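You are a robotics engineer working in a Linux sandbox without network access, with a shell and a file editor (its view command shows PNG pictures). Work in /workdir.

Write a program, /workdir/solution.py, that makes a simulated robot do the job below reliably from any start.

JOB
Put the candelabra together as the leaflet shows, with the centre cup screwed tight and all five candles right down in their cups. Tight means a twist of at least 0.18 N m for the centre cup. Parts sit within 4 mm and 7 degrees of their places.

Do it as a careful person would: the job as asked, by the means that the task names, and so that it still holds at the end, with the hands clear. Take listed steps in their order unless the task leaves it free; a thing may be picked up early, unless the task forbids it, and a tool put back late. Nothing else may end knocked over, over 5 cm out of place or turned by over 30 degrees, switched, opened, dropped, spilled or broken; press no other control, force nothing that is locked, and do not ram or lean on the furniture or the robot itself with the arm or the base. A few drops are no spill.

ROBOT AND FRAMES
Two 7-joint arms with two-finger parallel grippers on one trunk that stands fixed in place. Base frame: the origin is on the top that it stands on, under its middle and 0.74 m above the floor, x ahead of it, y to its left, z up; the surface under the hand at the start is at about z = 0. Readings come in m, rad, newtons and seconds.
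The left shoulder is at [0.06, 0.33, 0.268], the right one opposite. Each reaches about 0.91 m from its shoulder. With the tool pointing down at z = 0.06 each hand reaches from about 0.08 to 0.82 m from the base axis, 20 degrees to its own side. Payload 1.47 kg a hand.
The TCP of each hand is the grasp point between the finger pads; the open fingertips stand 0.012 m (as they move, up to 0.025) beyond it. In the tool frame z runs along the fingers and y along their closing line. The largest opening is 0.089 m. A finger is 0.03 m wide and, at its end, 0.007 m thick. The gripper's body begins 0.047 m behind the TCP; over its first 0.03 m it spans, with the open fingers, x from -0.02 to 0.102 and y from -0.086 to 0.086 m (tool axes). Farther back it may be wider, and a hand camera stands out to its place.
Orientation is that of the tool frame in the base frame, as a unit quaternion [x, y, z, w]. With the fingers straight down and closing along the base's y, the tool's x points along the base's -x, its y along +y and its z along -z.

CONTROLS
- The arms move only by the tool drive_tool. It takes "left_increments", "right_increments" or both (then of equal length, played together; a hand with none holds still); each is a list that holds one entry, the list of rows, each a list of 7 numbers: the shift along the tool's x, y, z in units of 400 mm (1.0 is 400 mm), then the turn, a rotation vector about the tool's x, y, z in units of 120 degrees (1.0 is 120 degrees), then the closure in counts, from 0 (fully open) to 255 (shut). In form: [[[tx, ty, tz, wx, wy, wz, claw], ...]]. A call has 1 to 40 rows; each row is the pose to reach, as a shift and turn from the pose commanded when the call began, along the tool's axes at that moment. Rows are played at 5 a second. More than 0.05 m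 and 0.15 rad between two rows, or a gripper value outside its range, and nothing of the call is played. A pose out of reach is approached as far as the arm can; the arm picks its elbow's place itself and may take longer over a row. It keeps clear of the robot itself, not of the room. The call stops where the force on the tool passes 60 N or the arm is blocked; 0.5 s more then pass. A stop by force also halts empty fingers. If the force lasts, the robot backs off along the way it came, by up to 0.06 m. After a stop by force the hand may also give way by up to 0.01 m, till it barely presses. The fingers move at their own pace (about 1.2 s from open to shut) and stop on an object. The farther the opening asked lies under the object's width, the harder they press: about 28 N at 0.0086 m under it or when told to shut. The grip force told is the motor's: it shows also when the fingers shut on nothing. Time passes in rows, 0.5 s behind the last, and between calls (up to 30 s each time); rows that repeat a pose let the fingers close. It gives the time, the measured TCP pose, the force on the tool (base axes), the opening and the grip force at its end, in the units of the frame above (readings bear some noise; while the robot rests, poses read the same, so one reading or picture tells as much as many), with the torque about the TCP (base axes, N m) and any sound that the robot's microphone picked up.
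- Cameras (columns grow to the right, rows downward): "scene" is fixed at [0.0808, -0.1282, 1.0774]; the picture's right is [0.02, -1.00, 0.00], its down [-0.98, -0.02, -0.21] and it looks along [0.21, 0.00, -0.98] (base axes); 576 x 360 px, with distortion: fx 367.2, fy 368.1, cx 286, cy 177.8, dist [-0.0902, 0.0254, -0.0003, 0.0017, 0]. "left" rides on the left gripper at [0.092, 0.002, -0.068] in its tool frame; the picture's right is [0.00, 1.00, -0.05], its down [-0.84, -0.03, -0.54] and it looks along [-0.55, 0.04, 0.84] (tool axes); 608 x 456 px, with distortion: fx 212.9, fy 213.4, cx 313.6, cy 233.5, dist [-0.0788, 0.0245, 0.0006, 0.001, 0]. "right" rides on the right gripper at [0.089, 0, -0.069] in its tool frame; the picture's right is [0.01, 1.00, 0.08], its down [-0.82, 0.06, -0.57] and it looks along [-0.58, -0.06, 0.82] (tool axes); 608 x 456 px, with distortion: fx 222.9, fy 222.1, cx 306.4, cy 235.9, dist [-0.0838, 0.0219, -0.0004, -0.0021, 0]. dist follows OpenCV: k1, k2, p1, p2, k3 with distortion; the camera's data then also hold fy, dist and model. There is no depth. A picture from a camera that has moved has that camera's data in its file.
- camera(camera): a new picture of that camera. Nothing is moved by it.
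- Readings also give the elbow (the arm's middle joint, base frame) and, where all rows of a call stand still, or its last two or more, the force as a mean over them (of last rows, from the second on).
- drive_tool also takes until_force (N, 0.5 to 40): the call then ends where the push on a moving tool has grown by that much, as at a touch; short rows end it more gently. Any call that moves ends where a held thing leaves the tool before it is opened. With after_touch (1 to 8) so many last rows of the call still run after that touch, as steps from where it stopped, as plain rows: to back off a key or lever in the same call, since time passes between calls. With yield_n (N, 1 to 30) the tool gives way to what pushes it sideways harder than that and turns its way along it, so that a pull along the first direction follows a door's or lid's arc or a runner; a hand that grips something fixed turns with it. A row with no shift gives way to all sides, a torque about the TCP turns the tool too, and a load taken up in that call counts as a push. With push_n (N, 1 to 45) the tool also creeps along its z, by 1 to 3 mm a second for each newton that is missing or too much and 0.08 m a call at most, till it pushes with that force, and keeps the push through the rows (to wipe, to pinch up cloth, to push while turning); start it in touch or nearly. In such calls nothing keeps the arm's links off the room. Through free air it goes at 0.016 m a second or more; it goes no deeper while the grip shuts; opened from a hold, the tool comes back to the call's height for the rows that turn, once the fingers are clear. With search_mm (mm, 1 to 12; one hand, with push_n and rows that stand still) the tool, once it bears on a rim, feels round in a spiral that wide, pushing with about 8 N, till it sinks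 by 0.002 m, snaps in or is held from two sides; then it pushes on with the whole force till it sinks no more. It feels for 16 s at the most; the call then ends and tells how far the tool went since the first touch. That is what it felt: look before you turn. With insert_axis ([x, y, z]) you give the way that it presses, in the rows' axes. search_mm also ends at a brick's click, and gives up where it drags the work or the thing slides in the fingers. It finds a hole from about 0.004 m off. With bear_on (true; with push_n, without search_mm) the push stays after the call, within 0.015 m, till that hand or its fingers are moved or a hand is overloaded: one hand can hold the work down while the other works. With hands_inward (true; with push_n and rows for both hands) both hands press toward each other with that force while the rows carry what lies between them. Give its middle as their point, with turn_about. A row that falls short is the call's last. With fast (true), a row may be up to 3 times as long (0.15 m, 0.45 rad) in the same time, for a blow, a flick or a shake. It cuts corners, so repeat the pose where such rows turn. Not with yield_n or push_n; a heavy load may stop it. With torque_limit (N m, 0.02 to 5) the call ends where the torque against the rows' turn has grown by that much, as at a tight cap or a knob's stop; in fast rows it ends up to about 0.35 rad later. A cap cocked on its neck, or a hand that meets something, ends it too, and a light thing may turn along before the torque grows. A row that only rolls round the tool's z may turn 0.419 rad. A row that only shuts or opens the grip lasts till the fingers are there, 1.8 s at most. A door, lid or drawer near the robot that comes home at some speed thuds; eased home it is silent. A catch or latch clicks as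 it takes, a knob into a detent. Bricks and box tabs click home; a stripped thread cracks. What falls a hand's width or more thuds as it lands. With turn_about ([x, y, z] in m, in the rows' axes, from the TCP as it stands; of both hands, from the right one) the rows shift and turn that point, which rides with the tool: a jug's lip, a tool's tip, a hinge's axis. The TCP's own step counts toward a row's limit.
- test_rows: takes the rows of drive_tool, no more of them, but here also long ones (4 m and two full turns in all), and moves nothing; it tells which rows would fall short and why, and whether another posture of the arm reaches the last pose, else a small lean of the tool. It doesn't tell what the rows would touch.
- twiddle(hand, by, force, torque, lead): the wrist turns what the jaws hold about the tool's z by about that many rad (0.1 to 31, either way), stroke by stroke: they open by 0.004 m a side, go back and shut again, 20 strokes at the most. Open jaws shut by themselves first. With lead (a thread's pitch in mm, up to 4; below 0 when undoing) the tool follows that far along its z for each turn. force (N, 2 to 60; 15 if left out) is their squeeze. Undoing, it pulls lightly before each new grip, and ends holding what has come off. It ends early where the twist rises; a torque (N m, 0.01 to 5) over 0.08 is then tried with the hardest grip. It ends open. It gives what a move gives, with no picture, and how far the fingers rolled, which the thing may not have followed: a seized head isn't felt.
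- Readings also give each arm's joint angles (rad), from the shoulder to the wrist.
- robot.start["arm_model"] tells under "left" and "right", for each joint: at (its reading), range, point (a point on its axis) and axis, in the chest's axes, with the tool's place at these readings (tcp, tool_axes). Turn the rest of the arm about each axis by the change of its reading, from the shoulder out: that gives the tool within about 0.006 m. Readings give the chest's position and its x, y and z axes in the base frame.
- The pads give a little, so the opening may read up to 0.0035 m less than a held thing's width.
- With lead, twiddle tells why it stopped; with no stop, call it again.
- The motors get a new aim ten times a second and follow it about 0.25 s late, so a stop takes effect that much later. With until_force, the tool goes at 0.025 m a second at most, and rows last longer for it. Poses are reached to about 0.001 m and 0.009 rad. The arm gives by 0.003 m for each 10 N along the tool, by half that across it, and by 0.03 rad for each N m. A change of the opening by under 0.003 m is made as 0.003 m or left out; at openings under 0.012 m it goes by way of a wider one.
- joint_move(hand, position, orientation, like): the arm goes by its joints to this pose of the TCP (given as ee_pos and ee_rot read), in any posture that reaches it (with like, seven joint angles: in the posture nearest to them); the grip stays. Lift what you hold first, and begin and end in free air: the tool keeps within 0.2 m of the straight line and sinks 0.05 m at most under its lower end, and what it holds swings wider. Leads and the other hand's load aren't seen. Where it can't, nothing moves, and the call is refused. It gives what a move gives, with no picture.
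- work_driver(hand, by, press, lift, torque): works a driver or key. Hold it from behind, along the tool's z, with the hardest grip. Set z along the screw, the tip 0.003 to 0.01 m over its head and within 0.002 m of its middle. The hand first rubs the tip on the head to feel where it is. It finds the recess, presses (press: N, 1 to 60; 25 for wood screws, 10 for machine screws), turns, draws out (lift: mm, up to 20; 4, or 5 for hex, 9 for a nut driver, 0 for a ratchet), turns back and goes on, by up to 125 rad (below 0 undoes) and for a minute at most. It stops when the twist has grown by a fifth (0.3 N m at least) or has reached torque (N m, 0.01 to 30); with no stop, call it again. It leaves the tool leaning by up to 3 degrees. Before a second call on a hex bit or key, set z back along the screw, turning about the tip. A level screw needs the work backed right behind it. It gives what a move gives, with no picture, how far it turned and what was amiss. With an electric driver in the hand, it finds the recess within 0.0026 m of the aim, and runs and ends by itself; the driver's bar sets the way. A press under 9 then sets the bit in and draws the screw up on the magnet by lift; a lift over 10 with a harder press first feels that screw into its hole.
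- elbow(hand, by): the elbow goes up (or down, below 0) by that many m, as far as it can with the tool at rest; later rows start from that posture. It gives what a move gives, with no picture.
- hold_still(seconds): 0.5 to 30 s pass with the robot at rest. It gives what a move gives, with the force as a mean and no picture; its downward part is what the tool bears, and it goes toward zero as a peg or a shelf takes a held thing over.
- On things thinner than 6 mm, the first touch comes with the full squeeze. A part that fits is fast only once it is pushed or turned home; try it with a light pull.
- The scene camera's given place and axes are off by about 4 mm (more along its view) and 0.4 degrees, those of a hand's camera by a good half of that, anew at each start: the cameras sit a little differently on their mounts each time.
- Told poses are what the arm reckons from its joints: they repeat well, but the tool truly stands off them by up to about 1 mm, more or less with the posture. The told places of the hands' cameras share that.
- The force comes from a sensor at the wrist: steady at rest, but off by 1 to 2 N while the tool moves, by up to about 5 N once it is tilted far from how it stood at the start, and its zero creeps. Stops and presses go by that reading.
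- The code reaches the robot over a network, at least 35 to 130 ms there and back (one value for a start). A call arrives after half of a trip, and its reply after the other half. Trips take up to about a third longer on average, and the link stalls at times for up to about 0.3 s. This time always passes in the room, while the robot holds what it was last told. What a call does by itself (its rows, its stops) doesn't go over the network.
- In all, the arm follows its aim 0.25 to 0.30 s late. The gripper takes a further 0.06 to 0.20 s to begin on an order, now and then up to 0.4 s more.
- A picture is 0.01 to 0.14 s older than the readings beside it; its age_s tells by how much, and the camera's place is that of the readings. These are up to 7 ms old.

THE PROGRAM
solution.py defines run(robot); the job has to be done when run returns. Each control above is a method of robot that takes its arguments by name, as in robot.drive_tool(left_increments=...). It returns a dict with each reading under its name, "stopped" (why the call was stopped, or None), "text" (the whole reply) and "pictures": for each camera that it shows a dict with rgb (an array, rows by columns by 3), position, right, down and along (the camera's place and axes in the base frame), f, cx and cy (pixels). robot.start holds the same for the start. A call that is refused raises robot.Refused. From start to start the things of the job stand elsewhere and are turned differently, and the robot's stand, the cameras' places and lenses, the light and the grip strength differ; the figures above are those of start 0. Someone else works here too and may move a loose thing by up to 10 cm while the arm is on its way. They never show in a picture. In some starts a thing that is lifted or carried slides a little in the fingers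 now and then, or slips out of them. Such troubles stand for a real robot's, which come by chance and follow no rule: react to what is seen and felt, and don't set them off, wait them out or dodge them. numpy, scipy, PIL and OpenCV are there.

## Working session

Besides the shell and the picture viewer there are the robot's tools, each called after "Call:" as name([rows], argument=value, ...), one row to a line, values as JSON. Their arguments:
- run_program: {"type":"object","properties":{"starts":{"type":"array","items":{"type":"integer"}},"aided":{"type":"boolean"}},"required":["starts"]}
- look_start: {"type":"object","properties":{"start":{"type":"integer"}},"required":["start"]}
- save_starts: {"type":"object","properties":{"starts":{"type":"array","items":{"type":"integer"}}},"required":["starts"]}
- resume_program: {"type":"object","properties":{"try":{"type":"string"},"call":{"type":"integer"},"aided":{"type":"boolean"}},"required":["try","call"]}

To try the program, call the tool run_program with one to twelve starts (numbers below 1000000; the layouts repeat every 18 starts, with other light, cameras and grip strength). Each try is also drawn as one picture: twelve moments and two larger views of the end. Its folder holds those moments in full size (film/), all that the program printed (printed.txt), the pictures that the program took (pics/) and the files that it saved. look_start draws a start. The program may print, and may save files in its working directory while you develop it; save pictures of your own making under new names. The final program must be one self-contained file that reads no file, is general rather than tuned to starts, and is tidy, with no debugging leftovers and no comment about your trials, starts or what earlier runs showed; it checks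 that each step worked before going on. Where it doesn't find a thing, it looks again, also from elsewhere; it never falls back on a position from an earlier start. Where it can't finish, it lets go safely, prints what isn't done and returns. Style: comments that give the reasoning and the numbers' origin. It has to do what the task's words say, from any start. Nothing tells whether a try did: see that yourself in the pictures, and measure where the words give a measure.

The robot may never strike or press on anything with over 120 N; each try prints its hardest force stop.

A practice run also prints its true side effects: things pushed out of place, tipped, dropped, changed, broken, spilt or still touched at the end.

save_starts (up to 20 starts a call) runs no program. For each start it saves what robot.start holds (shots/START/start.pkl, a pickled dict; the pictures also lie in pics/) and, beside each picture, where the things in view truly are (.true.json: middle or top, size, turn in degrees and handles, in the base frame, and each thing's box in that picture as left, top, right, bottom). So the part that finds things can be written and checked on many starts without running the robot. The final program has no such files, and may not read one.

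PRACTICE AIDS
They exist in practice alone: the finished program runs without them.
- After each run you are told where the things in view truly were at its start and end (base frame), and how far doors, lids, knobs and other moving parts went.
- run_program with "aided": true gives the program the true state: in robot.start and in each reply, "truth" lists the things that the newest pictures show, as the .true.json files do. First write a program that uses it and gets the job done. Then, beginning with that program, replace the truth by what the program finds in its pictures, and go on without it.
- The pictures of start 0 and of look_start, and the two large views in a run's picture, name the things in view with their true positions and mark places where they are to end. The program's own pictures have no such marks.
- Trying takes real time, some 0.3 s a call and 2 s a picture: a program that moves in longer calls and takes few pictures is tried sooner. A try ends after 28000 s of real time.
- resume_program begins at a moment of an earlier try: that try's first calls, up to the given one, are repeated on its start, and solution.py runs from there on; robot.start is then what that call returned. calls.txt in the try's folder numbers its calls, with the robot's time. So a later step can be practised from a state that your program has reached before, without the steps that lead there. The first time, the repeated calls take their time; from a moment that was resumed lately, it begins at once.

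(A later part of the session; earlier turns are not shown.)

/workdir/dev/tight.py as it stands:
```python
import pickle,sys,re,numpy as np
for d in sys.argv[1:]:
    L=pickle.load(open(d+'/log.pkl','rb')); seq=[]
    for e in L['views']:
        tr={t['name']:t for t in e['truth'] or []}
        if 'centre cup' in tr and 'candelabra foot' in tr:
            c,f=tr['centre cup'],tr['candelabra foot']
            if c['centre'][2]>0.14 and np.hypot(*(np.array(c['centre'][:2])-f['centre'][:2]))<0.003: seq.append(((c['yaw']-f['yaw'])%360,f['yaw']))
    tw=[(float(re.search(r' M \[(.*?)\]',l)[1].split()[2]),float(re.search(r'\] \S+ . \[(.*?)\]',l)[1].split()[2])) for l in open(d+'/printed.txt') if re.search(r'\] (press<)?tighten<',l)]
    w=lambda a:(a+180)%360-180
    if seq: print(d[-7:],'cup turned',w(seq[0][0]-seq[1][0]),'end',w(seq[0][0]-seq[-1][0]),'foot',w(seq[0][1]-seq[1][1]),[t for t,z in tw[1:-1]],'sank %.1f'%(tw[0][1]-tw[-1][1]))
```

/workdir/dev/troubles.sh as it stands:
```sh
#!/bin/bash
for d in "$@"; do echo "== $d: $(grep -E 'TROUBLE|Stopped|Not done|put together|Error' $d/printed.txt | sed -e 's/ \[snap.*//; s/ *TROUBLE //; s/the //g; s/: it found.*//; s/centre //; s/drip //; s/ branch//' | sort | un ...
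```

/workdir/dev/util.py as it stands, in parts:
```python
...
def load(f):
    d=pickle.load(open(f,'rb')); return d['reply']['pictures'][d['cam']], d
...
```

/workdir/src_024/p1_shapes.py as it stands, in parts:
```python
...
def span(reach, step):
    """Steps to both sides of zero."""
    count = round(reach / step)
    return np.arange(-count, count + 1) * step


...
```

Call:
run_program(starts=[3,21,14,32,7,36,35,12,6,34,18,39], aided=true)

```text
start 3: the program ran to its end; ended at 1761 s after 769 calls; force stops 0; side effects: none; picture: runs/027_start3/film.png
truly, at the start (base frame, m): long branch middle [0.458, -0.06, 0.02], turned -103.0 degrees; spacer bead middle [0.384, -0.415, 0.01], turned -106.0 degrees; short branch middle [0.513, -0.501, 0.02], turned -3.0 degrees; drip pan middle [0.176, -0.284, 0.004], turned 102.0 degrees; drip pan middle [0.161, -0.067, 0.004], turned -29.0 degrees; drip pan middle [0.227, -0.104, 0.004], turned -137.0 degrees; drip pan middle [0.368, 0.081, 0.004], turned -125.0 degrees; red candle middle [0.23, -0.471, 0.053], turned 113.0 degrees; red candle middle [0.212, -0.528, 0.053], turned 134.0 degrees; red candle middle [0.193, -0.585, 0.053], turned 4.0 degrees; red candle middle [0.278, -0.518, 0.053], turned 59.0 degrees; red candle middle [0.26, -0.575, 0.053], turned 133.0 degrees; centre cup middle [0.268, -0.398, 0.022], turned -101.0 degrees; leaflet middle [0.608, -0.018, 0.131], turned -96.0 degrees; candelabra foot middle [0.334, -0.261, 0.08], turned -151.0 degrees; candle holder block middle [0.24, -0.537, 0.011], turned -108.0 degrees
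truly, at the end (base frame, m): long branch middle [0.342, -0.275, 0.115], turned 17.0 degrees; spacer bead middle [0.342, -0.275, 0.121], turned 30.0 degrees; short branch middle [0.343, -0.275, 0.153], turned -71.0 degrees; drip pan middle [0.452, -0.241, 0.117], turned 95.0 degrees; drip pan middle [0.37, -0.356, 0.155], turned 103.0 degrees; drip pan middle [0.233, -0.309, 0.117], turned 85.0 degrees; drip pan middle [0.315, -0.195, 0.155], turned 74.0 degrees; red candle middle [0.452, -0.241, 0.166], turned 62.0 degrees; red candle middle [0.37, -0.355, 0.204], turned -140.0 degrees; red candle middle [0.343, -0.275, 0.224], turned 121.0 degrees; red candle middle [0.233, -0.308, 0.166], turned -171.0 degrees; red candle middle [0.317, -0.195, 0.205], turned -168.0 degrees; centre cup middle [0.343, -0.275, 0.171], turned -167.0 degrees; candle holder block middle [0.24, -0.537, 0.011], turned -108.0 degrees
                                                                                                                                                                                                                                                                                                                                                                                                                                                                                                                                                                                                                                                                                                                                                                                                                                                                                                                                                                                                                                                                                                                                                                                                                                                                                                                                                                                                                                                                                                                             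                                                                                                                                                                                                                                                                                                                                                                                                                                                                                                                                                                                                                                                                                                                                                                                                                                                                                                                                                                                                                                          
cpu 307 calls 766 views 146

start 21: the program ran to its end; ended at 1507 s after 675 calls; force stops 0; side effects: none; picture: runs/027_start21/film.png
truly, at the start (base frame, m): long branch middle [0.458, -0.06, 0.02], turned -103.0 degrees; spacer bead middle [0.384, -0.415, 0.01], turned -106.0 degrees; short branch middle [0.513, -0.501, 0.02], turned -3.0 degrees; drip pan middle [0.176, -0.284, 0.004], turned 102.0 degrees; drip pan middle [0.161, -0.067, 0.004], turned -29.0 degrees; drip pan middle [0.227, -0.104, 0.004], turned -137.0 degrees; drip pan middle [0.368, 0.081, 0.004], turned -125.0 degrees; red candle middle [0.23, -0.471, 0.053], turned 113.0 degrees; red candle middle [0.212, -0.528, 0.053], turned 134.0 degrees; red candle middle [0.193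, -0.585, 0.053], turned 4.0 degrees; red candle middle [0.278, -0.518, 0.053], turned 59.0 degrees; red candle middle [0.26, -0.575, 0.053], turned 133.0 degrees; centre cup middle [0.268, -0.398, 0.022], turned -101.0 degrees; leaflet middle [0.608, -0.018, 0.131], turned -96.0 degrees; candelabra foot middle [0.334, -0.261, 0.08], turned -151.0 degrees; candle holder block middle [0.24, -0.537, 0.011], turned -108.0 degrees
truly, at the end (base frame, m): long branch middle [0.334, -0.258, 0.115], turned 22.0 degrees; spacer bead middle [0.334, -0.258, 0.121], turned 76.0 degrees; short branch middle [0.334, -0.258, 0.153], turned 113.0 degrees; drip pan middle [0.228, -0.301, 0.117], turned 76.0 degrees; drip pan middle [0.367, -0.337, 0.155], turned 84.0 degrees; drip pan middle [0.441, -0.214, 0.117], turned -136.0 degrees; drip pan middle [0.302, -0.179, 0.155], turned 122.0 degrees; red candle middle [0.228, -0.301, 0.166], turned -91.0 degrees; red candle middle [0.367, -0.336, 0.204], turned -119.0 degrees; red candle middle [0.335, -0.258, 0.224], turned 77.0 degrees; red candle middle [0.44, -0.214, 0.166], turned 132.0 degrees; red candle middle [0.301, -0.18, 0.204], turned -160.0 degrees; centre cup middle [0.334, -0.258, 0.171], turned 37.0 degrees; candle holder block middle [0.24, -0.537, 0.011], turned -108.0 degrees
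                                                                                                                                                                                                                                                                                                                                                                                                                                                                                                                                                                                                                                                                                                                                                                                                                                                                                                                                                                                                                                                                                                                                                                                                                                                                                                                                                                                                                                                                                                                                                                                                                                                                                                                                                                                                                                                                                                                                                                                                                                                                                                                                                                                                                                                                                                                                                                                                                                                                                                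                                                                       
cpu 271 calls 670 views 124

start 14: the program ran to its end; ended at 1705 s after 739 calls; force stops 0; side effects: none; picture: runs/027_start14/film.png
truly, at the start (base frame, m): long branch middle [0.474, -0.023, 0.011], turned 75.0 degrees; spacer bead middle [0.215, -0.269, 0.001], turned -16.0 degrees; short branch middle [0.454, -0.392, 0.011], turned -175.0 degrees; drip pan middle [0.397, -0.063, -0.004], turned 129.0 degrees; drip pan middle [0.232, 0.029, -0.004], turned -65.0 degrees; drip pan middle [0.495, -0.249, -0.004], turned 151.0 degrees; drip pan middle [0.379, 0.143, -0.004], turned 90.0 degrees; red candle middle [0.217, -0.396, 0.044], turned -9.0 degrees; red candle middle [0.213, -0.456, 0.044], turned 168.0 degrees; red candle middle [0.208, -0.515, 0.044], turned -52.0 degrees; red candle middle [0.275, -0.43, 0.044], turned -19.0 degrees; red candle middle [0.27, -0.49, 0.044], turned -92.0 degrees; centre cup middle [0.191, -0.162, 0.007], turned 73.0 degrees; leaflet middle [0.699, -0.035, 0.123], turned -95.0 degrees; candelabra foot middle [0.369, -0.259, 0.071], turned -67.0 degrees; wadding tin middle [0.696, 0.292, 0.016], turned -58.0 degrees
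truly, at the end (base frame, m): long branch middle [0.377, -0.291, 0.106], turned 106.0 degrees; spacer bead middle [0.377, -0.291, 0.112], turned 74.0 degrees; short branch middle [0.377, -0.291, 0.144], turned -164.0 degrees; drip pan middle [0.346, -0.179, 0.108], turned -103.0 degrees; drip pan middle [0.459, -0.268, 0.146], turned 129.0 degrees; drip pan middle [0.408, -0.401, 0.109], turned 31.0 degrees; drip pan middle [0.295, -0.314, 0.146], turned 150.0 degrees; red candle middle [0.346, -0.18, 0.157], turned -14.0 degrees; red candle middle [0.459, -0.268, 0.195], turned 162.0 degrees; red candle middle [0.376, -0.29, 0.215], turned 147.0 degrees; red candle middle [0.407, -0.4, 0.157], turned -161.0 degrees; red candle middle [0.296, -0.314, 0.195], turned 14.0 degrees; centre cup middle [0.377, -0.291, 0.162], turned 134.0 degrees; candle holder block middle [0.243, -0.458, 0.002], turned -94.0 degrees
                                                                                                                                                                                                                                                                                                                                                                                                                                                                                                                                                                                                                                                                                                                                                                                                                                                                                                                                                                                                                                                                                                                                                                                                                                                                                                                                                                                                                                                                                                                             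                                                                                                                                                                                                                                                                                                                                                                                                                                                                                                                                                                                                                                                                                                                                                                                                                                                                                                                                                                                                                                          
cpu 307 calls 738 views 156

start 32: the program ran to its end; ended at 1599 s after 724 calls; force stops 0; side effects: none; picture: runs/027_start32/film.png
truly, at the start (base frame, m): long branch middle [0.474, -0.023, 0.011], turned 75.0 degrees; spacer bead middle [0.215, -0.269, 0.001], turned -16.0 degrees; short branch middle [0.454, -0.392, 0.011], turned -175.0 degrees; drip pan middle [0.397, -0.063, -0.004], turned 129.0 degrees; drip pan middle [0.232, 0.029, -0.004], turned -65.0 degrees; drip pan middle [0.495, -0.249, -0.004], turned 151.0 degrees; drip pan middle [0.379, 0.143, -0.004], turned 90.0 degrees; red candle middle [0.217, -0.396, 0.044], turned -9.0 degrees; red candle middle [0.213, -0.456, 0.044], turned 168.0 degrees; red candle middle [0.208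, -0.515, 0.044], turned -52.0 degrees; red candle middle [0.275, -0.43, 0.044], turned -19.0 degrees; red candle middle [0.27, -0.49, 0.044], turned -92.0 degrees; centre cup middle [0.191, -0.162, 0.007], turned 73.0 degrees; leaflet middle [0.699, -0.035, 0.123], turned -95.0 degrees; candelabra foot middle [0.369, -0.259, 0.071], turned -67.0 degrees; candle holder block middle [0.243, -0.458, 0.002], turned -95.0 degrees
truly, at the end (base frame, m): long branch middle [0.368, -0.261, 0.106], turned 111.0 degrees; spacer bead middle [0.368, -0.262, 0.112], turned 9.0 degrees; short branch middle [0.368, -0.261, 0.144], turned 21.0 degrees; drip pan middle [0.327, -0.153, 0.109], turned -77.0 degrees; drip pan middle [0.289, -0.291, 0.146], turned 46.0 degrees; drip pan middle [0.409, -0.369, 0.108], turned 147.0 degrees; drip pan middle [0.447, -0.231, 0.146], turned 89.0 degrees; red candle middle [0.328, -0.153, 0.157], turned 25.0 degrees; red candle middle [0.289, -0.291, 0.195], turned -82.0 degrees; red candle middle [0.369, -0.261, 0.215], turned -50.0 degrees; red candle middle [0.408, -0.37, 0.157], turned -89.0 degrees; red candle middle [0.447, -0.231, 0.195], turned 43.0 degrees; centre cup middle [0.368, -0.261, 0.162], turned 2.0 degrees; candle holder block middle [0.242, -0.464, 0.002], turned -94.0 degrees
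                                                                                                                                                                                                                                                                                                                                                                                                                                                                                                                                                                                                                                                                                                                                                                                                                                                                                                                                                                                                                                                                                                                                                                                                                                                                                                                                                                                                                                                                                                                                                                                                                                                                                                                                                                                                                                                                                                                                                                                                                                                                                                                                                                                                                                                                                                                                                                                                                                                                                                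                                                                       
cpu 307 calls 723 views 148

start 7: the program ran to its end; ended at 1672 s after 726 calls; force stops 0; side effects: none; picture: runs/027_start7/film.png
truly, at the start (base frame, m): long branch middle [0.473, 0.219, 0.016], turned -132.0 degrees; spacer bead middle [0.538, 0.377, 0.006], turned 32.0 degrees; short branch middle [0.258, -0.051, 0.016], turned 71.0 degrees; drip pan middle [0.453, 0.031, 0.0], turned 152.0 degrees; drip pan middle [0.255, 0.501, 0.0], turned 136.0 degrees; drip pan middle [0.447, 0.338, 0.0], turned -128.0 degrees; drip pan middle [0.365, 0.281, 0.0], turned -56.0 degrees; red candle middle [0.102, 0.203, 0.049], turned -133.0 degrees; red candle middle [0.069, 0.153, 0.049], turned -131.0 degrees; red candle middle [0.037, 0.102, 0.049], turned 179.0 degrees; red candle middle [0.136, 0.145, 0.049], turned -178.0 degrees; red candle middle [0.104, 0.095, 0.049], turned 79.0 degrees; centre cup middle [0.243, 0.265, 0.018], turned -94.0 degrees; leaflet middle [0.702, 0.256, 0.128], turned -128.0 degrees; candelabra foot middle [0.298, 0.182, 0.076], turned -162.0 degrees
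truly, at the end (base frame, m): long branch middle [0.298, 0.183, 0.111], turned -69.0 degrees; spacer bead middle [0.298, 0.183, 0.117], turned 10.0 degrees; short branch middle [0.298, 0.183, 0.149], turned -158.0 degrees; drip pan middle [0.377, 0.215, 0.151], turned 40.0 degrees; drip pan middle [0.219, 0.151, 0.151], turned 177.0 degrees; drip pan middle [0.339, 0.075, 0.113], turned -175.0 degrees; drip pan middle [0.257, 0.291, 0.113], turned 100.0 degrees; red candle middle [0.339, 0.076, 0.162], turned -45.0 degrees; red candle middle [0.219, 0.151, 0.2], turned 169.0 degrees; red candle middle [0.297, 0.183, 0.22], turned 41.0 degrees; red candle middle [0.257, 0.29, 0.162], turned 91.0 degrees; red candle middle [0.377, 0.215, 0.2], turned -33.0 degrees; centre cup middle [0.298, 0.183, 0.167], turned -48.0 degrees
                                                                                                                                                                                                                                                                                                                                                                                                                                                                                                                                                                                                                                                                                                                                                                                                                                                                                                                                                                                                                                                                                                                                                                                                                                                                                                                                                                                                                                                                                                                                                                                                                       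                                                                                                                                                                                                                                                                                                                                                                                                                                                                                                                                                                                                                                                                                                                                                                                                                                                                                                                                                
cpu 286 calls 706 views 153

start 36: the program ran to its end; ended at 1200 s after 518 calls; force stops 0; side effects: none; picture: runs/027_start36/film.png
truly, at the start (base frame, m): long branch middle [0.542, -0.089, 0.021], turned -79.0 degrees; spacer bead middle [0.355, -0.292, 0.011], turned 14.0 degrees; short branch middle [0.596, -0.434, 0.021], turned 168.0 degrees; drip pan middle [0.24, 0.102, 0.005], turned -178.0 degrees; drip pan middle [0.284, -0.046, 0.005], turned 91.0 degrees; drip pan middle [0.232, -0.263, 0.005], turned 28.0 degrees; drip pan middle [0.223, 0.01, 0.005], turned 157.0 degrees; red candle middle [0.269, -0.376, 0.054], turned -132.0 degrees; red candle middle [0.278, -0.436, 0.054], turned -47.0 degrees; red candle middle [0.287, -0.495, 0.054], turned -4.0 degrees; red candle middle [0.333, -0.397, 0.054], turned -71.0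 degrees; red candle middle [0.342, -0.456, 0.054], turned -164.0 degrees; centre cup middle [0.399, 0.139, 0.016], turned -124.0 degrees; candelabra foot middle [0.37, -0.183, 0.08], turned -91.0 degrees; candle holder block middle [0.307, -0.431, 0.012], turned -81.0 degrees; leaflet middle [0.684, 0.095, 0.132], turned -91.0 degrees
truly, at the end (base frame, m): long branch middle [0.369, -0.183, 0.115], turned 179.0 degrees; spacer bead middle [0.37, -0.184, 0.121], turned -99.0 degrees; short branch middle [0.37, -0.183, 0.153], turned 90.0 degrees; drip pan middle [0.37, -0.099, 0.156], turned -91.0 degrees; drip pan middle [0.484, -0.186, 0.118], turned 142.0 degrees; drip pan middle [0.255, -0.182, 0.118], turned -175.0 degrees; drip pan middle [0.369, -0.268, 0.156], turned -68.0 degrees; red candle middle [0.255, -0.183, 0.167], turned -110.0 degrees; red candle middle [0.369, -0.268, 0.205], turned 87.0 degrees; red candle middle [0.368, -0.182, 0.225], turned 175.0 degrees; red candle middle [0.484, -0.185, 0.167], turned 39.0 degrees; red candle middle [0.371, -0.096, 0.205], turned -75.0 degrees; centre cup middle [0.37, -0.183, 0.171], turned -15.0 degrees; candle holder block middle [0.307, -0.431, 0.012], turned -81.0 degrees
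                                                                                                                                                                                                                                                                                                                                                                                                                                                                                                                                                                                                                                                                                                                                                                                                                                                                                                                                                                                                                                                                                                                                                                                                                                                                                                                                                                                                                                                                                                                                                                                                                                                                                                                                                                                                                                                                                                                                                                                                                                                                                                                                                                                                                                                                                                                                                                                                                                                                                                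                                                                       
cpu 206 calls 517 views 108

start 35: the program ran to its end; ended at 1247 s after 501 calls; force stops 0; side effects: none; picture: runs/027_start35/film.png
truly, at the start (base frame, m): long branch middle [0.671, 0.184, 0.013], turned -125.0 degrees; spacer bead middle [0.313, 0.276, 0.003], turned 80.0 degrees; short branch middle [0.399, -0.106, 0.013], turned -151.0 degrees; drip pan middle [0.565, 0.366, -0.003], turned 16.0 degrees; drip pan middle [0.548, 0.264, -0.003], turned 94.0 degrees; drip pan middle [0.68, 0.379, -0.003], turned 43.0 degrees; drip pan middle [0.372, 0.21, -0.003], turned -117.0 degrees; red candle middle [0.264, 0.011, 0.046], turned -29.0 degrees; red candle middle [0.216, -0.025, 0.046], turned -160.0 degrees; red candle middle [0.167, -0.06, 0.046], turned -15.0 degrees; red candle middle [0.275, -0.056, 0.046], turned -118.0 degrees; red candle middle [0.227, -0.091, 0.046], turned -110.0 degrees; centre cup middle [0.33, 0.028, 0.009], turned 139.0 degrees; candelabra foot middle [0.445, 0.13, 0.072], turned -85.0 degrees; candle holder block middle [0.233, -0.049, 0.004], turned -144.0 degrees; leaflet middle [0.821, 0.111, 0.124], turned -130.0 degrees
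truly, at the end (base frame, m): long branch middle [0.447, 0.132, 0.108], turned 3.0 degrees; spacer bead middle [0.447, 0.132, 0.114], turned -7.0 degrees; short branch middle [0.447, 0.132, 0.146], turned -87.0 degrees; drip pan middle [0.442, 0.217, 0.148], turned -3.0 degrees; drip pan middle [0.332, 0.125, 0.11], turned -151.0 degrees; drip pan middle [0.452, 0.047, 0.148], turned -133.0 degrees; drip pan middle [0.562, 0.138, 0.11], turned -92.0 degrees; red candle middle [0.563, 0.138, 0.159], turned 43.0 degrees; red candle middle [0.444, 0.218, 0.197], turned -20.0 degrees; red candle middle [0.447, 0.132, 0.217], turned 113.0 degrees; red candle middle [0.334, 0.124, 0.159], turned -177.0 degrees; red candle middle [0.452, 0.048, 0.197], turned -44.0 degrees; centre cup middle [0.446, 0.132, 0.164], turned 113.0 degrees; wax taper tin middle [0.363, -0.419, 0.058], turned -98.0 degrees; silver polish tin middle [0.238, -0.451, 0.043], turned -179.0 degrees
                                                                                                                                                                                                                                                                                                                                                                                                                                                                                                                                                                                                                                                                                                                                                                                                                                                                                                                                                                                                                                                                                                                                                                                                                                                                                                                                                                                                                                                                        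                                                                                                                                                                                                                                                                                                                                                                                                                                                                                                                                                                                                                                                                                                                                                                                                                                                                                                                                                                                                                                                                                               
cpu 269 calls 501 views 118

start 12: the program ran to its end; ended at 1008 s after 414 calls; force stops 0; side effects: none; picture: runs/027_start12/film.png
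truly, at the start (base frame, m): long branch middle [0.626, 0.25, 0.018], turned -146.0 degrees; spacer bead middle [0.521, 0.395, 0.008], turned 9.0 degrees; short branch middle [0.415, -0.139, 0.018], turned -76.0 degrees; drip pan middle [0.245, 0.12, 0.002], turned 137.0 degrees; drip pan middle [0.482, 0.513, 0.002], turned -172.0 degrees; drip pan middle [0.589, 0.46, 0.002], turned 114.0 degrees; drip pan middle [0.396, 0.289, 0.002], turned 19.0 degrees; red candle middle [0.276, 0.016, 0.051], turned -144.0 degrees; red candle middle [0.233, -0.025, 0.051], turned 92.0 degrees; red candle middle [0.189, -0.066, 0.051], turned -163.0 degrees; red candle middle [0.296, -0.048, 0.051], turned -42.0 degrees; red candle middle [0.252, -0.089, 0.051], turned 98.0 degrees; centre cup middle [0.43, 0.011, 0.02], turned -134.0 degrees; candelabra foot middle [0.406, 0.147, 0.077], turned -70.0 degrees; candle holder block middle [0.253, -0.047, 0.009], turned -137.0 degrees; wax taper tin middle [0.454, -0.362, 0.063], turned -82.0 degrees
truly, at the end (base frame, m): long branch middle [0.41, 0.15, 0.113], turned -163.0 degrees; spacer bead middle [0.409, 0.15, 0.118], turned -41.0 degrees; short branch middle [0.41, 0.151, 0.15], turned 107.0 degrees; drip pan middle [0.52, 0.185, 0.115], turned 41.0 degrees; drip pan middle [0.435, 0.07, 0.153], turned -177.0 degrees; drip pan middle [0.385, 0.232, 0.153], turned 175.0 degrees; drip pan middle [0.3, 0.116, 0.115], turned -8.0 degrees; red candle middle [0.3, 0.116, 0.164], turned 144.0 degrees; red candle middle [0.385, 0.233, 0.202], turned 89.0 degrees; red candle middle [0.411, 0.151, 0.222], turned -166.0 degrees; red candle middle [0.52, 0.185, 0.164], turned 22.0 degrees; red candle middle [0.435, 0.07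, 0.202], turned 92.0 degrees; centre cup middle [0.41, 0.151, 0.168], turned 26.0 degrees; silver polish tin middle [0.363, -0.502, 0.048], turned -156.0 degrees; wax taper tin middle [0.454, -0.362, 0.063], turned -82.0 degrees
                                                                                                                                                                                                                                                                                                                                                                                                                                                                                                                                                                                                                                                                                                                                                                                                                                                                                                                                                                                                                                                                                                                                                                                                                                                                                                                                                                                                                                                                                                                                                                                                                                                                                                                                                                                                                                                                                                                                                                                                                                                                                                                                                                                                                                                          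                                                                                                                                                                                                                                                                                                              
cpu 186 calls 414 views 96

start 6: the program ran to its end; ended at 1325 s after 551 calls; force stops 0; side effects: none; picture: runs/027_start6/film.png
truly, at the start (base frame, m): long branch middle [0.67, 0.14, 0.012], turned -133.0 degrees; spacer bead middle [0.558, 0.243, 0.002], turned -90.0 degrees; short branch middle [0.363, -0.254, 0.012], turned 103.0 degrees; drip pan middle [0.405, 0.291, -0.003], turned 85.0 degrees; drip pan middle [0.539, 0.384, -0.003], turned -92.0 degrees; drip pan middle [0.263, 0.199, -0.003], turned 70.0 degrees; drip pan middle [0.468, -0.119, -0.003], turned -167.0 degrees; red candle middle [0.198, 0.014, 0.045], turned -59.0 degrees; red candle middle [0.148, -0.018, 0.045], turned -50.0 degrees; red candle middle [0.097, -0.051, 0.045], turned 149.0 degrees; red candle middle [0.206, -0.052, 0.045], turned 152.0 degrees; red candle middle [0.155, -0.085, 0.045], turned 36.0 degrees; centre cup middle [0.218, 0.086, 0.008], turned 158.0 degrees; candelabra foot middle [0.393, 0.087, 0.072], turned -105.0 degrees; candle holder block middle [0.164, -0.043, 0.003], turned -147.0 degrees; wax taper tin middle [0.332, -0.41, 0.057], turned -104.0 degrees
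truly, at the end (base frame, m): long branch middle [0.393, 0.087, 0.107], turned -109.0 degrees; spacer bead middle [0.393, 0.087, 0.113], turned 48.0 degrees; short branch middle [0.393, 0.087, 0.145], turned 161.0 degrees; drip pan middle [0.431, 0.197, 0.11], turned 66.0 degrees; drip pan middle [0.314, 0.115, 0.148], turned 114.0 degrees; drip pan middle [0.356, -0.022, 0.11], turned 6.0 degrees; drip pan middle [0.474, 0.059, 0.148], turned -165.0 degrees; red candle middle [0.357, -0.02, 0.159], turned -104.0 degrees; red candle middle [0.474, 0.059, 0.196], turned 111.0 degrees; red candle middle [0.394, 0.088, 0.216], turned -87.0 degrees; red candle middle [0.431, 0.196, 0.158], turned -114.0 degrees; red candle middle [0.313, 0.116, 0.196], turned -51.0 degrees; centre cup middle [0.393, 0.087, 0.163], turned 7.0 degrees; wax taper tin middle [0.332, -0.41, 0.057], turned -104.0 degrees; silver polish tin middle [0.209, -0.455, 0.042], turned 171.0 degrees
                                                                                                                                                                                                                                                                                                                                                                                                                                                                                                                                                                                                                                                                                                                                                                                                                                                                                                                                                                                                                                                                                                                                                                                                                                                                                                                                                                                                                                                                        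                                                                                                                                                                                                                                                                                                                                                                                                                                                                                                                                                                                                                                                                                                                                                                                                                                                                                                                                                                                                                                                                                               
cpu 241 calls 551 views 130

start 34: the program ran to its end; ended at 1065 s after 464 calls; force stops 0; side effects: none; picture: runs/027_start34/film.png
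truly, at the start (base frame, m): long branch middle [0.436, 0.071, 0.013], turned -84.0 degrees; spacer bead middle [0.145, 0.071, 0.003], turned -62.0 degrees; short branch middle [0.639, -0.224, 0.013], turned -62.0 degrees; drip pan middle [0.345, 0.179, -0.002], turned -158.0 degrees; drip pan middle [0.341, 0.002, -0.002], turned 99.0 degrees; drip pan middle [0.477, -0.143, -0.002], turned -8.0 degrees; drip pan middle [0.237, 0.012, -0.002], turned -37.0 degrees; red candle middle [0.266, -0.335, 0.046], turned -88.0 degrees; red candle middle [0.269, -0.395, 0.046], turned -103.0 degrees; red candle middle [0.272, -0.455, 0.046], turned -46.0 degrees; red candle middle [0.328, -0.362, 0.046], turned 26.0 degrees; red candle middle [0.331, -0.422, 0.046], turned 109.0 degrees; centre cup middle [0.394, -0.273, 0.015], turned -112.0 degrees; leaflet middle [0.589, 0.142, 0.125], turned -84.0 degrees; candelabra foot middle [0.339, -0.154, 0.073], turned -35.0 degrees; candle holder block middle [0.299, -0.393, 0.004], turned -87.0 degrees
truly, at the end (base frame, m): long branch middle [0.34, -0.155, 0.108], turned -36.0 degrees; spacer bead middle [0.34, -0.155, 0.114], turned -77.0 degrees; short branch middle [0.34, -0.155, 0.146], turned -127.0 degrees; drip pan middle [0.289, -0.223, 0.149], turned -60.0 degrees; drip pan middle [0.247, -0.088, 0.111], turned 85.0 degrees; drip pan middle [0.433, -0.223, 0.111], turned 23.0 degrees; drip pan middle [0.391, -0.087, 0.149], turned -97.0 degrees; red candle middle [0.434, -0.222, 0.159], turned -12.0 degrees; red candle middle [0.391, -0.087, 0.197], turned -48.0 degrees; red candle middle [0.34, -0.156, 0.217], turned -129.0 degrees; red candle middle [0.247, -0.088, 0.159], turned 11.0 degrees; red candle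 middle [0.289, -0.223, 0.197], turned 4.0 degrees; centre cup middle [0.34, -0.155, 0.164], turned -147.0 degrees; candle holder block middle [0.299, -0.393, 0.004], turned -87.0 degrees; leaflet middle [0.589, 0.142, 0.125], turned -84.0 degrees
                                                                                                                                                                                                                                                                                                                                                                                                                                                                                                                                                                                                                                                                                                                                                                                                                                                                                                                                                                                                                                                                                                                                                                                                                                                                                                                                                                                                                                                                                                                                                                                                                                                                                                                                                                                                                                                                                                                                                                                                                                                                                                                                                                                                                                        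                                                                                                                                                                                                                                                                                                                               
cpu 189 calls 464 views 104

start 18: the program ran to its end; ended at 1216 s after 542 calls; force stops 0; side effects: none; picture: runs/027_start18/film.png
truly, at the start (base frame, m): long branch middle [0.542, -0.089, 0.021], turned -79.0 degrees; spacer bead middle [0.355, -0.292, 0.011], turned 14.0 degrees; short branch middle [0.596, -0.434, 0.021], turned 168.0 degrees; drip pan middle [0.24, 0.102, 0.005], turned -178.0 degrees; drip pan middle [0.284, -0.046, 0.005], turned 91.0 degrees; drip pan middle [0.232, -0.263, 0.005], turned 28.0 degrees; drip pan middle [0.223, 0.01, 0.005], turned 157.0 degrees; red candle middle [0.269, -0.376, 0.054], turned -132.0 degrees; red candle middle [0.278, -0.436, 0.054], turned -47.0 degrees; red candle middle [0.287, -0.495, 0.054], turned -4.0 degrees; red candle middle [0.333, -0.397, 0.054], turned -71.0 degrees; red candle middle [0.342, -0.456, 0.054], turned -164.0 degrees; centre cup middle [0.399, 0.139, 0.016], turned -124.0 degrees; candle holder block middle [0.307, -0.431, 0.012], turned -81.0 degrees; candelabra foot middle [0.37, -0.183, 0.08], turned -91.0 degrees; leaflet middle [0.684, 0.095, 0.132], turned -91.0 degrees
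truly, at the end (base frame, m): long branch middle [0.37, -0.183, 0.116], turned -1.0 degrees; spacer bead middle [0.37, -0.183, 0.121], turned 148.0 degrees; short branch middle [0.371, -0.182, 0.153], turned -92.0 degrees; drip pan middle [0.368, -0.267, 0.156], turned 67.0 degrees; drip pan middle [0.485, -0.186, 0.118], turned -90.0 degrees; drip pan middle [0.255, -0.18, 0.118], turned -175.0 degrees; drip pan middle [0.373, -0.098, 0.156], turned 133.0 degrees; red candle middle [0.486, -0.186, 0.167], turned -65.0 degrees; red candle middle [0.373, -0.097, 0.204], turned -70.0 degrees; red candle middle [0.372, -0.182, 0.225], turned 84.0 degrees; red candle middle [0.254, -0.18, 0.167], turned 153.0 degrees; red candle middle [0.369, -0.267, 0.205], turned -143.0 degrees; centre cup middle [0.37, -0.183, 0.171], turned -90.0 degrees; candle holder block middle [0.307, -0.431, 0.012], turned -81.0 degrees
                                                                                                                                                                                                                                                                                                                                                                                                                                                                                                                                                                                                                                                                                                                                                                                                                                                                                                                                                                                                                                                                                                                                                                                                                                                                                                                                                                                                                                                                                                                               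                                                                                                                                                                                                                                                                                                                                                                                                                                                                                                                                                                                                                                                                                                                                                                                                                                                                                                                                                                                                                                        
cpu 210 calls 538 views 118

start 39: the program ran to its end; ended at 1620 s after 684 calls; force stops 0; side effects: none; picture: runs/027_start39/film.png
truly, at the start (base frame, m): long branch middle [0.458, -0.06, 0.02], turned -103.0 degrees; spacer bead middle [0.384, -0.415, 0.01], turned -106.0 degrees; short branch middle [0.513, -0.501, 0.02], turned -3.0 degrees; drip pan middle [0.175, -0.284, 0.004], turned 102.0 degrees; drip pan middle [0.161, -0.067, 0.004], turned -29.0 degrees; drip pan middle [0.227, -0.104, 0.004], turned -137.0 degrees; drip pan middle [0.368, 0.081, 0.004], turned -125.0 degrees; red candle middle [0.23, -0.471, 0.053], turned 113.0 degrees; red candle middle [0.211, -0.528, 0.053], turned 134.0 degrees; red candle middle [0.193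, -0.585, 0.053], turned 4.0 degrees; red candle middle [0.278, -0.518, 0.053], turned 59.0 degrees; red candle middle [0.259, -0.575, 0.053], turned 133.0 degrees; centre cup middle [0.268, -0.398, 0.022], turned -101.0 degrees; leaflet middle [0.608, -0.018, 0.131], turned -96.0 degrees; candle holder block middle [0.24, -0.537, 0.011], turned -108.0 degrees; candelabra foot middle [0.334, -0.261, 0.08], turned -151.0 degrees
truly, at the end (base frame, m): long branch middle [0.333, -0.263, 0.115], turned 121.0 degrees; spacer bead middle [0.333, -0.263, 0.121], turned -137.0 degrees; short branch middle [0.333, -0.263, 0.153], turned 33.0 degrees; drip pan middle [0.393, -0.361, 0.117], turned -88.0 degrees; drip pan middle [0.404, -0.217, 0.155], turned 130.0 degrees; drip pan middle [0.273, -0.166, 0.117], turned 167.0 degrees; drip pan middle [0.261, -0.309, 0.155], turned 10.0 degrees; red candle middle [0.394, -0.362, 0.166], turned 54.0 degrees; red candle middle [0.404, -0.216, 0.204], turned -44.0 degrees; red candle middle [0.332, -0.263, 0.224], turned 80.0 degrees; red candle middle [0.274, -0.166, 0.166], turned -156.0 degrees; red candle middle [0.264, -0.309, 0.204], turned -180.0 degrees; centre cup middle [0.333, -0.263, 0.171], turned -3.0 degrees; candle holder block middle [0.24, -0.537, 0.011], turned -108.0 degrees
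                                                                                                                                                                                                                                                                                                                                                                                                                                                                                                                                                                                                                                                                                                                                                                                                                                                                                                                                                                                                                                                                                                                                                                                                                                                                                                                                                                                                                                                                                                                                                                                                                                                                                                                                                                                                                                                                                                                                                                                                                                                                                                                                                                                                                                                                                                                                                                                                                                                                                                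                                                                       
cpu 277 calls 684 views 141
```

```bash
cd /workdir && cp -r src src_027 && dev/troubles.sh runs/027_start* | cut -c1-330; python3 dev/tight.py runs/027_start* | cut -c1-150; cat > dev/drift.py <<'EOF'
import pickle,sys,numpy as np
# where the foot moved, and the end state's tilts
for d in sys.argv[1:]:
    L=pickle.load(open(d+'/log.pkl','rb')); last=None; out=[]
    for e in L['views']:
        for t in e['truth'] or []:
            if t['name']=='candelabra foot':
                p=np.array(t['centre'][:2])*1000
                if last is not None:
                    dy=(t['yaw']-last[1]+180)%360-180
                    if np.hypot(*(p-last[0]))>3.5 or abs(dy)>4: out.append('[%d-%d] %.0fmm %d°'%(last[2],e['call'],np.hypot(*(p-last[0])),dy))
                last=(p,t['yaw'],e['call'])
    print(d[5:],'tilts',[int(t['tilt']) for t in L['views'][-1]['truth'] if t['name']=='red candle'],' '.join(out))
EOF
python3 dev/drift.py runs/027_start*
```

```text
== runs/027_start12: 1 The candelabra is put together.; | centre carry,drip carry,
== runs/027_start14: 1 The candelabra is put together.;1 left arm refused a move;2 no free way for left hand;2 no free way for right hand;1 no way to place of short;1 pan slipped out of right hand;1 short slipped out of right hand; | short carry,short drag,centre carry,candle carry,candle carry,candle carry,candle carry,candle c
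== runs/027_start18: 1 The candelabra is put together.;1 cup is not where it was;1 left arm refused a move;1 neither hand gets at long;3 right arm refused a move; | centre carry,centre carry,long carry,candle carry,candle carry,candle carry,
== runs/027_start21: 1 The candelabra is put together.;5 left arm refused a move;1 long slipped out of left hand; | drip carry,drip carry,long carry,bead carry,short carry,centre carry,candle carry,candle carry,candle carry,
== runs/027_start3: 1 The candelabra is put together.;1 bead slipped out of left hand;3 left arm refused a move;1 long is not where it was;2 no free way for left hand;1 stand is not where it was; | drip carry,bead carry,short carry,centre carry,candle carry,candle carry,candle carry,candle carry,
== runs/027_start32: 1 The candelabra is put together.;1 bead slipped out of left hand;1 candle does not sit in its place;1 left arm refused a move;1 left hand met something on its way to bead;3 no free way for left hand;1 pan slipped out of right hand; | short carry,centre carry,bead carry,bead carry,candle carry,candle carry,c
== runs/027_start34: 1 The candelabra is put together.;2 no free way for left hand;1 pan is not between fingers as it should be; | candle carry,candle carry,
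== runs/027_start35: 1 The candelabra is put together.;2 neither hand gets at cup; | nudge cup 0.01],centre carry,
== runs/027_start36: 1 The candelabra is put together.;1 left arm refused a move;1 neither hand gets at long; | centre carry,long carry,candle carry,candle carry,candle carry,
== runs/027_start39: 1 The candelabra is put together.;1 cup is not where it was;1 neither hand gets at long;1 no free way for left hand; | centre carry,centre carry,drip carry,bead carry,candle carry,candle carry,candle carry,
== runs/027_start6: 1 The candelabra is put together.;2 neither hand gets at long; | centre carry,centre carry,long drag,candle carry,
== runs/027_start7: 1 The candelabra is put together.;1 no free way for left hand;1 pan is not between fingers as it should be;20 right arm refused a move; | centre carry,candle carry,candle carry,bead carry,drip carry,drip carry,drip carry,drip carry,drip carry,drip carry,candle carry,candle carry,
start12 cup turned 15.0 end 14.0 foot 0.0 [0.16, 0.18, 0.14, 0.19, 0.22, 0.28, 0.31] sank 0.5
start14 cup turned 14.0 end 15.0 foot 3.0 [0.14, 0.15, 0.17, 0.14, 0.25, 0.33] sank 0.4
start18 cup turned 8.0 end 8.0 foot 0.0 [0.04, 0.1, 0.18, 0.21, 0.24, 0.26, 0.29] sank 3.6
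start21 cup turned 18.0 end 18.0 foot 2.0 [0.1, 0.14, 0.18, 0.21, 0.22, 0.23, 0.32] sank 0.1
_start3 cup turned 16.0 end 16.0 foot 1.0 [0.15, 0.17, 0.2, 0.26, 0.26, 0.31] sank 0.2
start32 cup turned 16.0 end 16.0 foot 3.0 [0.1, 0.11, 0.18, 0.19, 0.21, 0.19, 0.28, 0.33] sank 1.2
start34 cup turned 20.0 end 19.0 foot 0.0 [0.12, 0.15, 0.18, 0.19, 0.22, 0.29, 0.33] sank 0.0
start35 cup turned 17.0 end 17.0 foot 1.0 [0.15, 0.18, 0.14, 0.25, 0.26, 0.28, 0.35] sank 0.6
start36 cup turned 17.0 end 17.0 foot 0.0 [0.16, 0.18, 0.2, 0.19, 0.27, 0.26, 0.32] sank 1.7
start39 cup turned 18.0 end 18.0 foot 0.0 [0.1, 0.12, 0.15, 0.17, 0.2, 0.22, 0.25, 0.26] sank 1.8
_start6 cup turned 11.0 end 11.0 foot 1.0 [0.19, 0.2, 0.25, 0.28] sank 0.1
_start7 cup turned 11.0 end 12.0 foot 0.0 [0.2, 0.25, 0.26, 0.28, 0.32] sank 0.2
027_start12 tilts [0, 1, 1, 0, 0] 
027_start14 tilts [0, 1, 1, 1, 0] [249-257] 35mm -3°
027_start18 tilts [2, 0, 2, 1, 2] 
027_start21 tilts [0, 0, 0, 0, 1] 
027_start3 tilts [0, 0, 0, 1, 3] [178-187] 1mm -5° [450-465] 14mm -5°
027_start32 tilts [0, 0, 1, 1, 0] 
027_start34 tilts [1, 0, 0, 0, 0] 
027_start35 tilts [2, 2, 1, 3, 0] 
027_start36 tilts [2, 0, 2, 0, 3] 
027_start39 tilts [2, 0, 1, 2, 4] 
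027_start6 tilts [2, 0, 1, 0, 1] 
027_start7 tilts [1, 1, 1, 0, 0] 
```

```bash
cd /workdir && cat > dev/span.sh <<'EOF'
#!/bin/bash
# span.sh RUN FROMCALL TOCALL
sed -n "/^ *\[$2\]/,/^ *\[$3\]/p" /workdir/runs/$1/printed.txt | sed -e 's/ M \[[^]]*\]//' -e 's/ e \[[^]]*\]//' -e 's/STOP stopped in row/STOP/' -e 's/ t [0-9.]* / /' -e 's/  */ /g' | cut -c1-${W:-170}
EOF
chmod +x dev/span.sh; dev/span.sh 027_start14 244 259; echo; dev/span.sh 027_start3 448 466
```

```text
 [244] travel<park<make_room l [289.2 330. 420.1] yaw 88.3 lean 0.3 F [0.7 0.4 0.2] op 56.8 q [ 0. -0.8 -0. 2.1 -0. 1.8 -1.6] 
 [245] travel<park<make_room l [289.7 330. 339.6] yaw 88.4 lean 0.2 F [0. 0.4 0. ] op 56.8 q [ 0. -0.9 -0. 2.4 -0. 1.6 -1.6] 
 [246] travel<take<pick r [ 278.6 -742.2 426.9] yaw 165.3 lean 6.2 F [-0.7 0.5 0.4] op 52.4 q [-0.9 0.1 -0.2 1.3 0. 1.8 -0.8] 
 [247] travel<take<pick r [ 501.2 -346.4 169.9] yaw -178.0 lean 12.2 F [-0.6 0.4 -0.1] op 52.4 q [-0. 0.1 0. 2. -0. 1.2 -0.1] 
 [248] travel<take<pick r [ 501.8 -345.1 79.9] yaw -178.0 lean 12.1 F [-0.8 0.4 -0.2] op 52.4 q [-0. 0.3 0. 2.1 -0. 1. -0.1] 
 [249] look 62 right
* track short branch 0.68 err [0.1 0.4 0.8] yaw 0.0 tilt 0.0/0 (0.1s)
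 [250] feel<take<pick r [ 488.1 -344.8 21.2] yaw -178.0 lean 12.2 F [-1. 0.4 -0.1] op 52.4 q [-0. 0.4 0. 2.2 -0. 0.8 -0. ] 
 [251] open_to<take<pick r [ 488. -345.3 21.4] yaw -178.0 lean 12.2 F [-1.1 -0.2 0.1] op 32.1 q [-0. 0.4 0. 2.2 -0. 0.8 -0.1] 
 [252] move<pick<advance r [ 488.4 -345.4 81.3] yaw -178.0 lean 12.1 F [-0.6 0.6 -3.1] op 32.1 q [-0. 0.2 0. 2.2 -0. 0.9 -0.1] 
 TROUBLE no free way for the right hand [snap 9]
 TROUBLE no free way for the right hand [snap 10]
 TROUBLE no way to the place of the short branch [snap 11]
* ==== recover short branch after call 252 [snap 12]
 [253] feel<free_hands<recover r [ 487.8 -344.7 139.1] yaw -178.3 lean 11.1 F [ -1.7 2.4 -10.5] op 32.1 q [-0. 0.1 0. 2.1 -0. 1.1 -0.1] 
 [254] travel<set_down<put_away r [ 487.9 -344.8 171. ] yaw -178.3 lean 10.6 F [-0.7 -0.1 -7.6] op 32.1 q [-0. 0.1 0. 2.1 -0. 1.2 -0.1] 
 [255] travel<set_down<put_away r [501. -83.3 169.9] yaw 112.4 lean 12.0 F [-0.5 0.3 -2.1] op 32.1 q [0.4 0.2 0. 2. 0.2 1. 1.5] 
 [256] travel<set_down<put_away r [501.7 -84.7 61.1] yaw 112.6 lean 12.3 F [-0.8 0.4 -2.2] op 32.1 q [0.4 0.4 0. 2.1 0.3 0.7 1.4] 
 [257] look 63 right
* sight_held short branch agree 0.06 moved [-5.2 -0.2 -0.3] [-1.3 -8.2 6.2] err [-0.5 1.7 3.9] yaw -6.4 tilt 8.6/24 (0.2s)
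 [258] move<set_down<put_away r [503.5 -87.4 41.4] yaw 118.4 lean 4.4 F [-0.9 0.1 -1.9] op 32.1 q [ 0.5 0.4 -0. 2.1 0.2 0.6 1.4] 
 [259] feel<set_down<put_away r [503.4 -87.4 22.9] yaw 118.4 lean 4.4 F [-1.1 0.1 -1.6] op 32.1 q [ 0.5 0.4 -0. 2.1 0.2 0.5 1.4] STOP 15 (right hand): the force on the to

 [448] travel<sight_seat<insert l [ 232. -278.6 289.8] yaw -179.1 lean 12.1 F [ 0.6 -0.8 -0.9] op 54.3 q [ 1.2 0.7 -0. 0.9 0.2 1.6 1.2] 
 [449] travel<sight_seat<insert l [ 231.8 -279. 208. ] yaw -179.3 lean 11.9 F [ 0.5 -0.1 -0.5] op 54.3 q [ 1.2 0.7 -0. 1.2 0.2 1.4 1.2] 
 [450] look 92 left
 [451] travel<sight_seat<insert l [ 233.6 -313.1 209.8] yaw 178.4 lean 12.1 F [ 1. 0. -0.4] op 54.3 q [1.2 0.8 0. 0.8 0.2 1.5 1.2] 
 [452] travel<sight_seat<insert l [ 234. -313. 210.4] yaw -177.0 lean 11.8 F [ 0.4 -0.7 -0.2] op 54.3 q [ 1.2 0.8 -0. 0.9 0.2 1.5 1.3] 
 TROUBLE the left arm refused a move: it found no way there; nothing moved [snap 21]
* sight_held drip pan agree 0.00 moved [-5.4 0.3 -1.5] [-0.1 8.8 -0. ] err [ -2.9 -34.7 5.6] tilt 9.1/0 (0.1s)
* track foot 0.54 err [-0.5 0.5 -0.1] yaw 3.7 tilt 0.0/0 (0.1s)
 [453] travel<insert<advance l [ 239.7 -306.2 178.2] yaw -179.0 lean 20.9 F [ 1. -0.3 -0.3] op 54.3 q [1.2 0.9 0.1 0.9 0.3 1.5 1.2] 
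 [454] feel<lower<insert l [ 239.2 -306.8 160. ] yaw -179.0 lean 20.9 F [ 0.7 -0.3 -0.3] op 54.3 q [1.2 0.9 0.1 0.9 0.3 1.5 1.2] STOP 16 (left hand): the force on the too
 [455] press<lower<insert l [ 239.3 -306.9 159.9] yaw -179.1 lean 21.0 F [0.4 1.9 5.6] op 54.3 q [1.2 0.9 0.1 0.9 0.3 1.5 1.2] 
 [456] press<lower<insert l [ 240.7 -311.2 141.4] yaw -177.7 lean 19.1 F [-0.2 0.1 0.2] op 54.3 q [1.2 0.9 0.1 1. 0.3 1.3 1.2] STOP 2 (left hand): it sank and bears again
 [457] press<lower<insert l [ 240.8 -312.5 139.7] yaw -177.9 lean 18.9 F [-0.7 1.1 7. ] op 54.3 q [1.2 0.9 0.1 1. 0.3 1.3 1.2] 
 [458] press<lower<insert l [ 240.2 -312.8 138.1] yaw -177.8 lean 19.0 F [-0.9 1. 8.2] op 54.3 q [1.2 0.9 0.1 1. 0.3 1.3 1.2] 
 [459] press<lower<insert l [ 240.6 -313.1 138.1] yaw -177.9 lean 19.1 F [-0.3 -0.3 10.3] op 54.3 q [1.2 0.9 0.1 1. 0.3 1.3 1.2] 
 [460] press<lower<insert l [ 238.4 -311.3 138. ] yaw -179.0 lean 19.0 F [ 0.1 -1.8 7.9] op 54.3 q [1.2 0.9 0.1 1. 0.3 1.3 1.1] {'the left tool went since the first touch
 [461] press<lower<insert l [ 239.2 -311.7 137.9] yaw -177.9 lean 19.1 F [-0.6 1.1 13.4] op 54.3 q [1.2 0.9 0.1 1. 0.3 1.3 1.2] 
 [462] press<lower<insert l [ 236.9 -310.1 138.1] yaw -177.7 lean 19.0 F [-0.6 -1.4 8.3] op 54.3 q [1.1 0.8 0.1 1.1 0.3 1.3 1.2] {'the left tool went since the first touc
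* lower drip pan False calls 9 off(tool) [-3.7 3.2 -3. ] (0.1s)
 [463] move<insert<advance l [ 238.1 -308. 201. ] yaw -177.8 lean 19.0 F [ 0.7 -0.2 -0.7] op 54.3 q [1.1 0.8 0.1 0.9 0.3 1.5 1.2] 
 [464] travel<sight_seat<insert l [ 232.4 -277. 207.8] yaw -179.0 lean 12.1 F [ 0.9 0.3 -0.7] op 54.3 q [1.2 0.6 0. 1.2 0.2 1.4 1.2] 
 [465] look 93 left
 [466] travel<sight_seat<insert l [ 237.1 -312.7 210.6] yaw -179.9 lean 12.1 F [ 0.5 -0.1 -0.6] op 54.3 q [1.2 0.8 0.1 0.9 0.2 1.5 1.2] 
```

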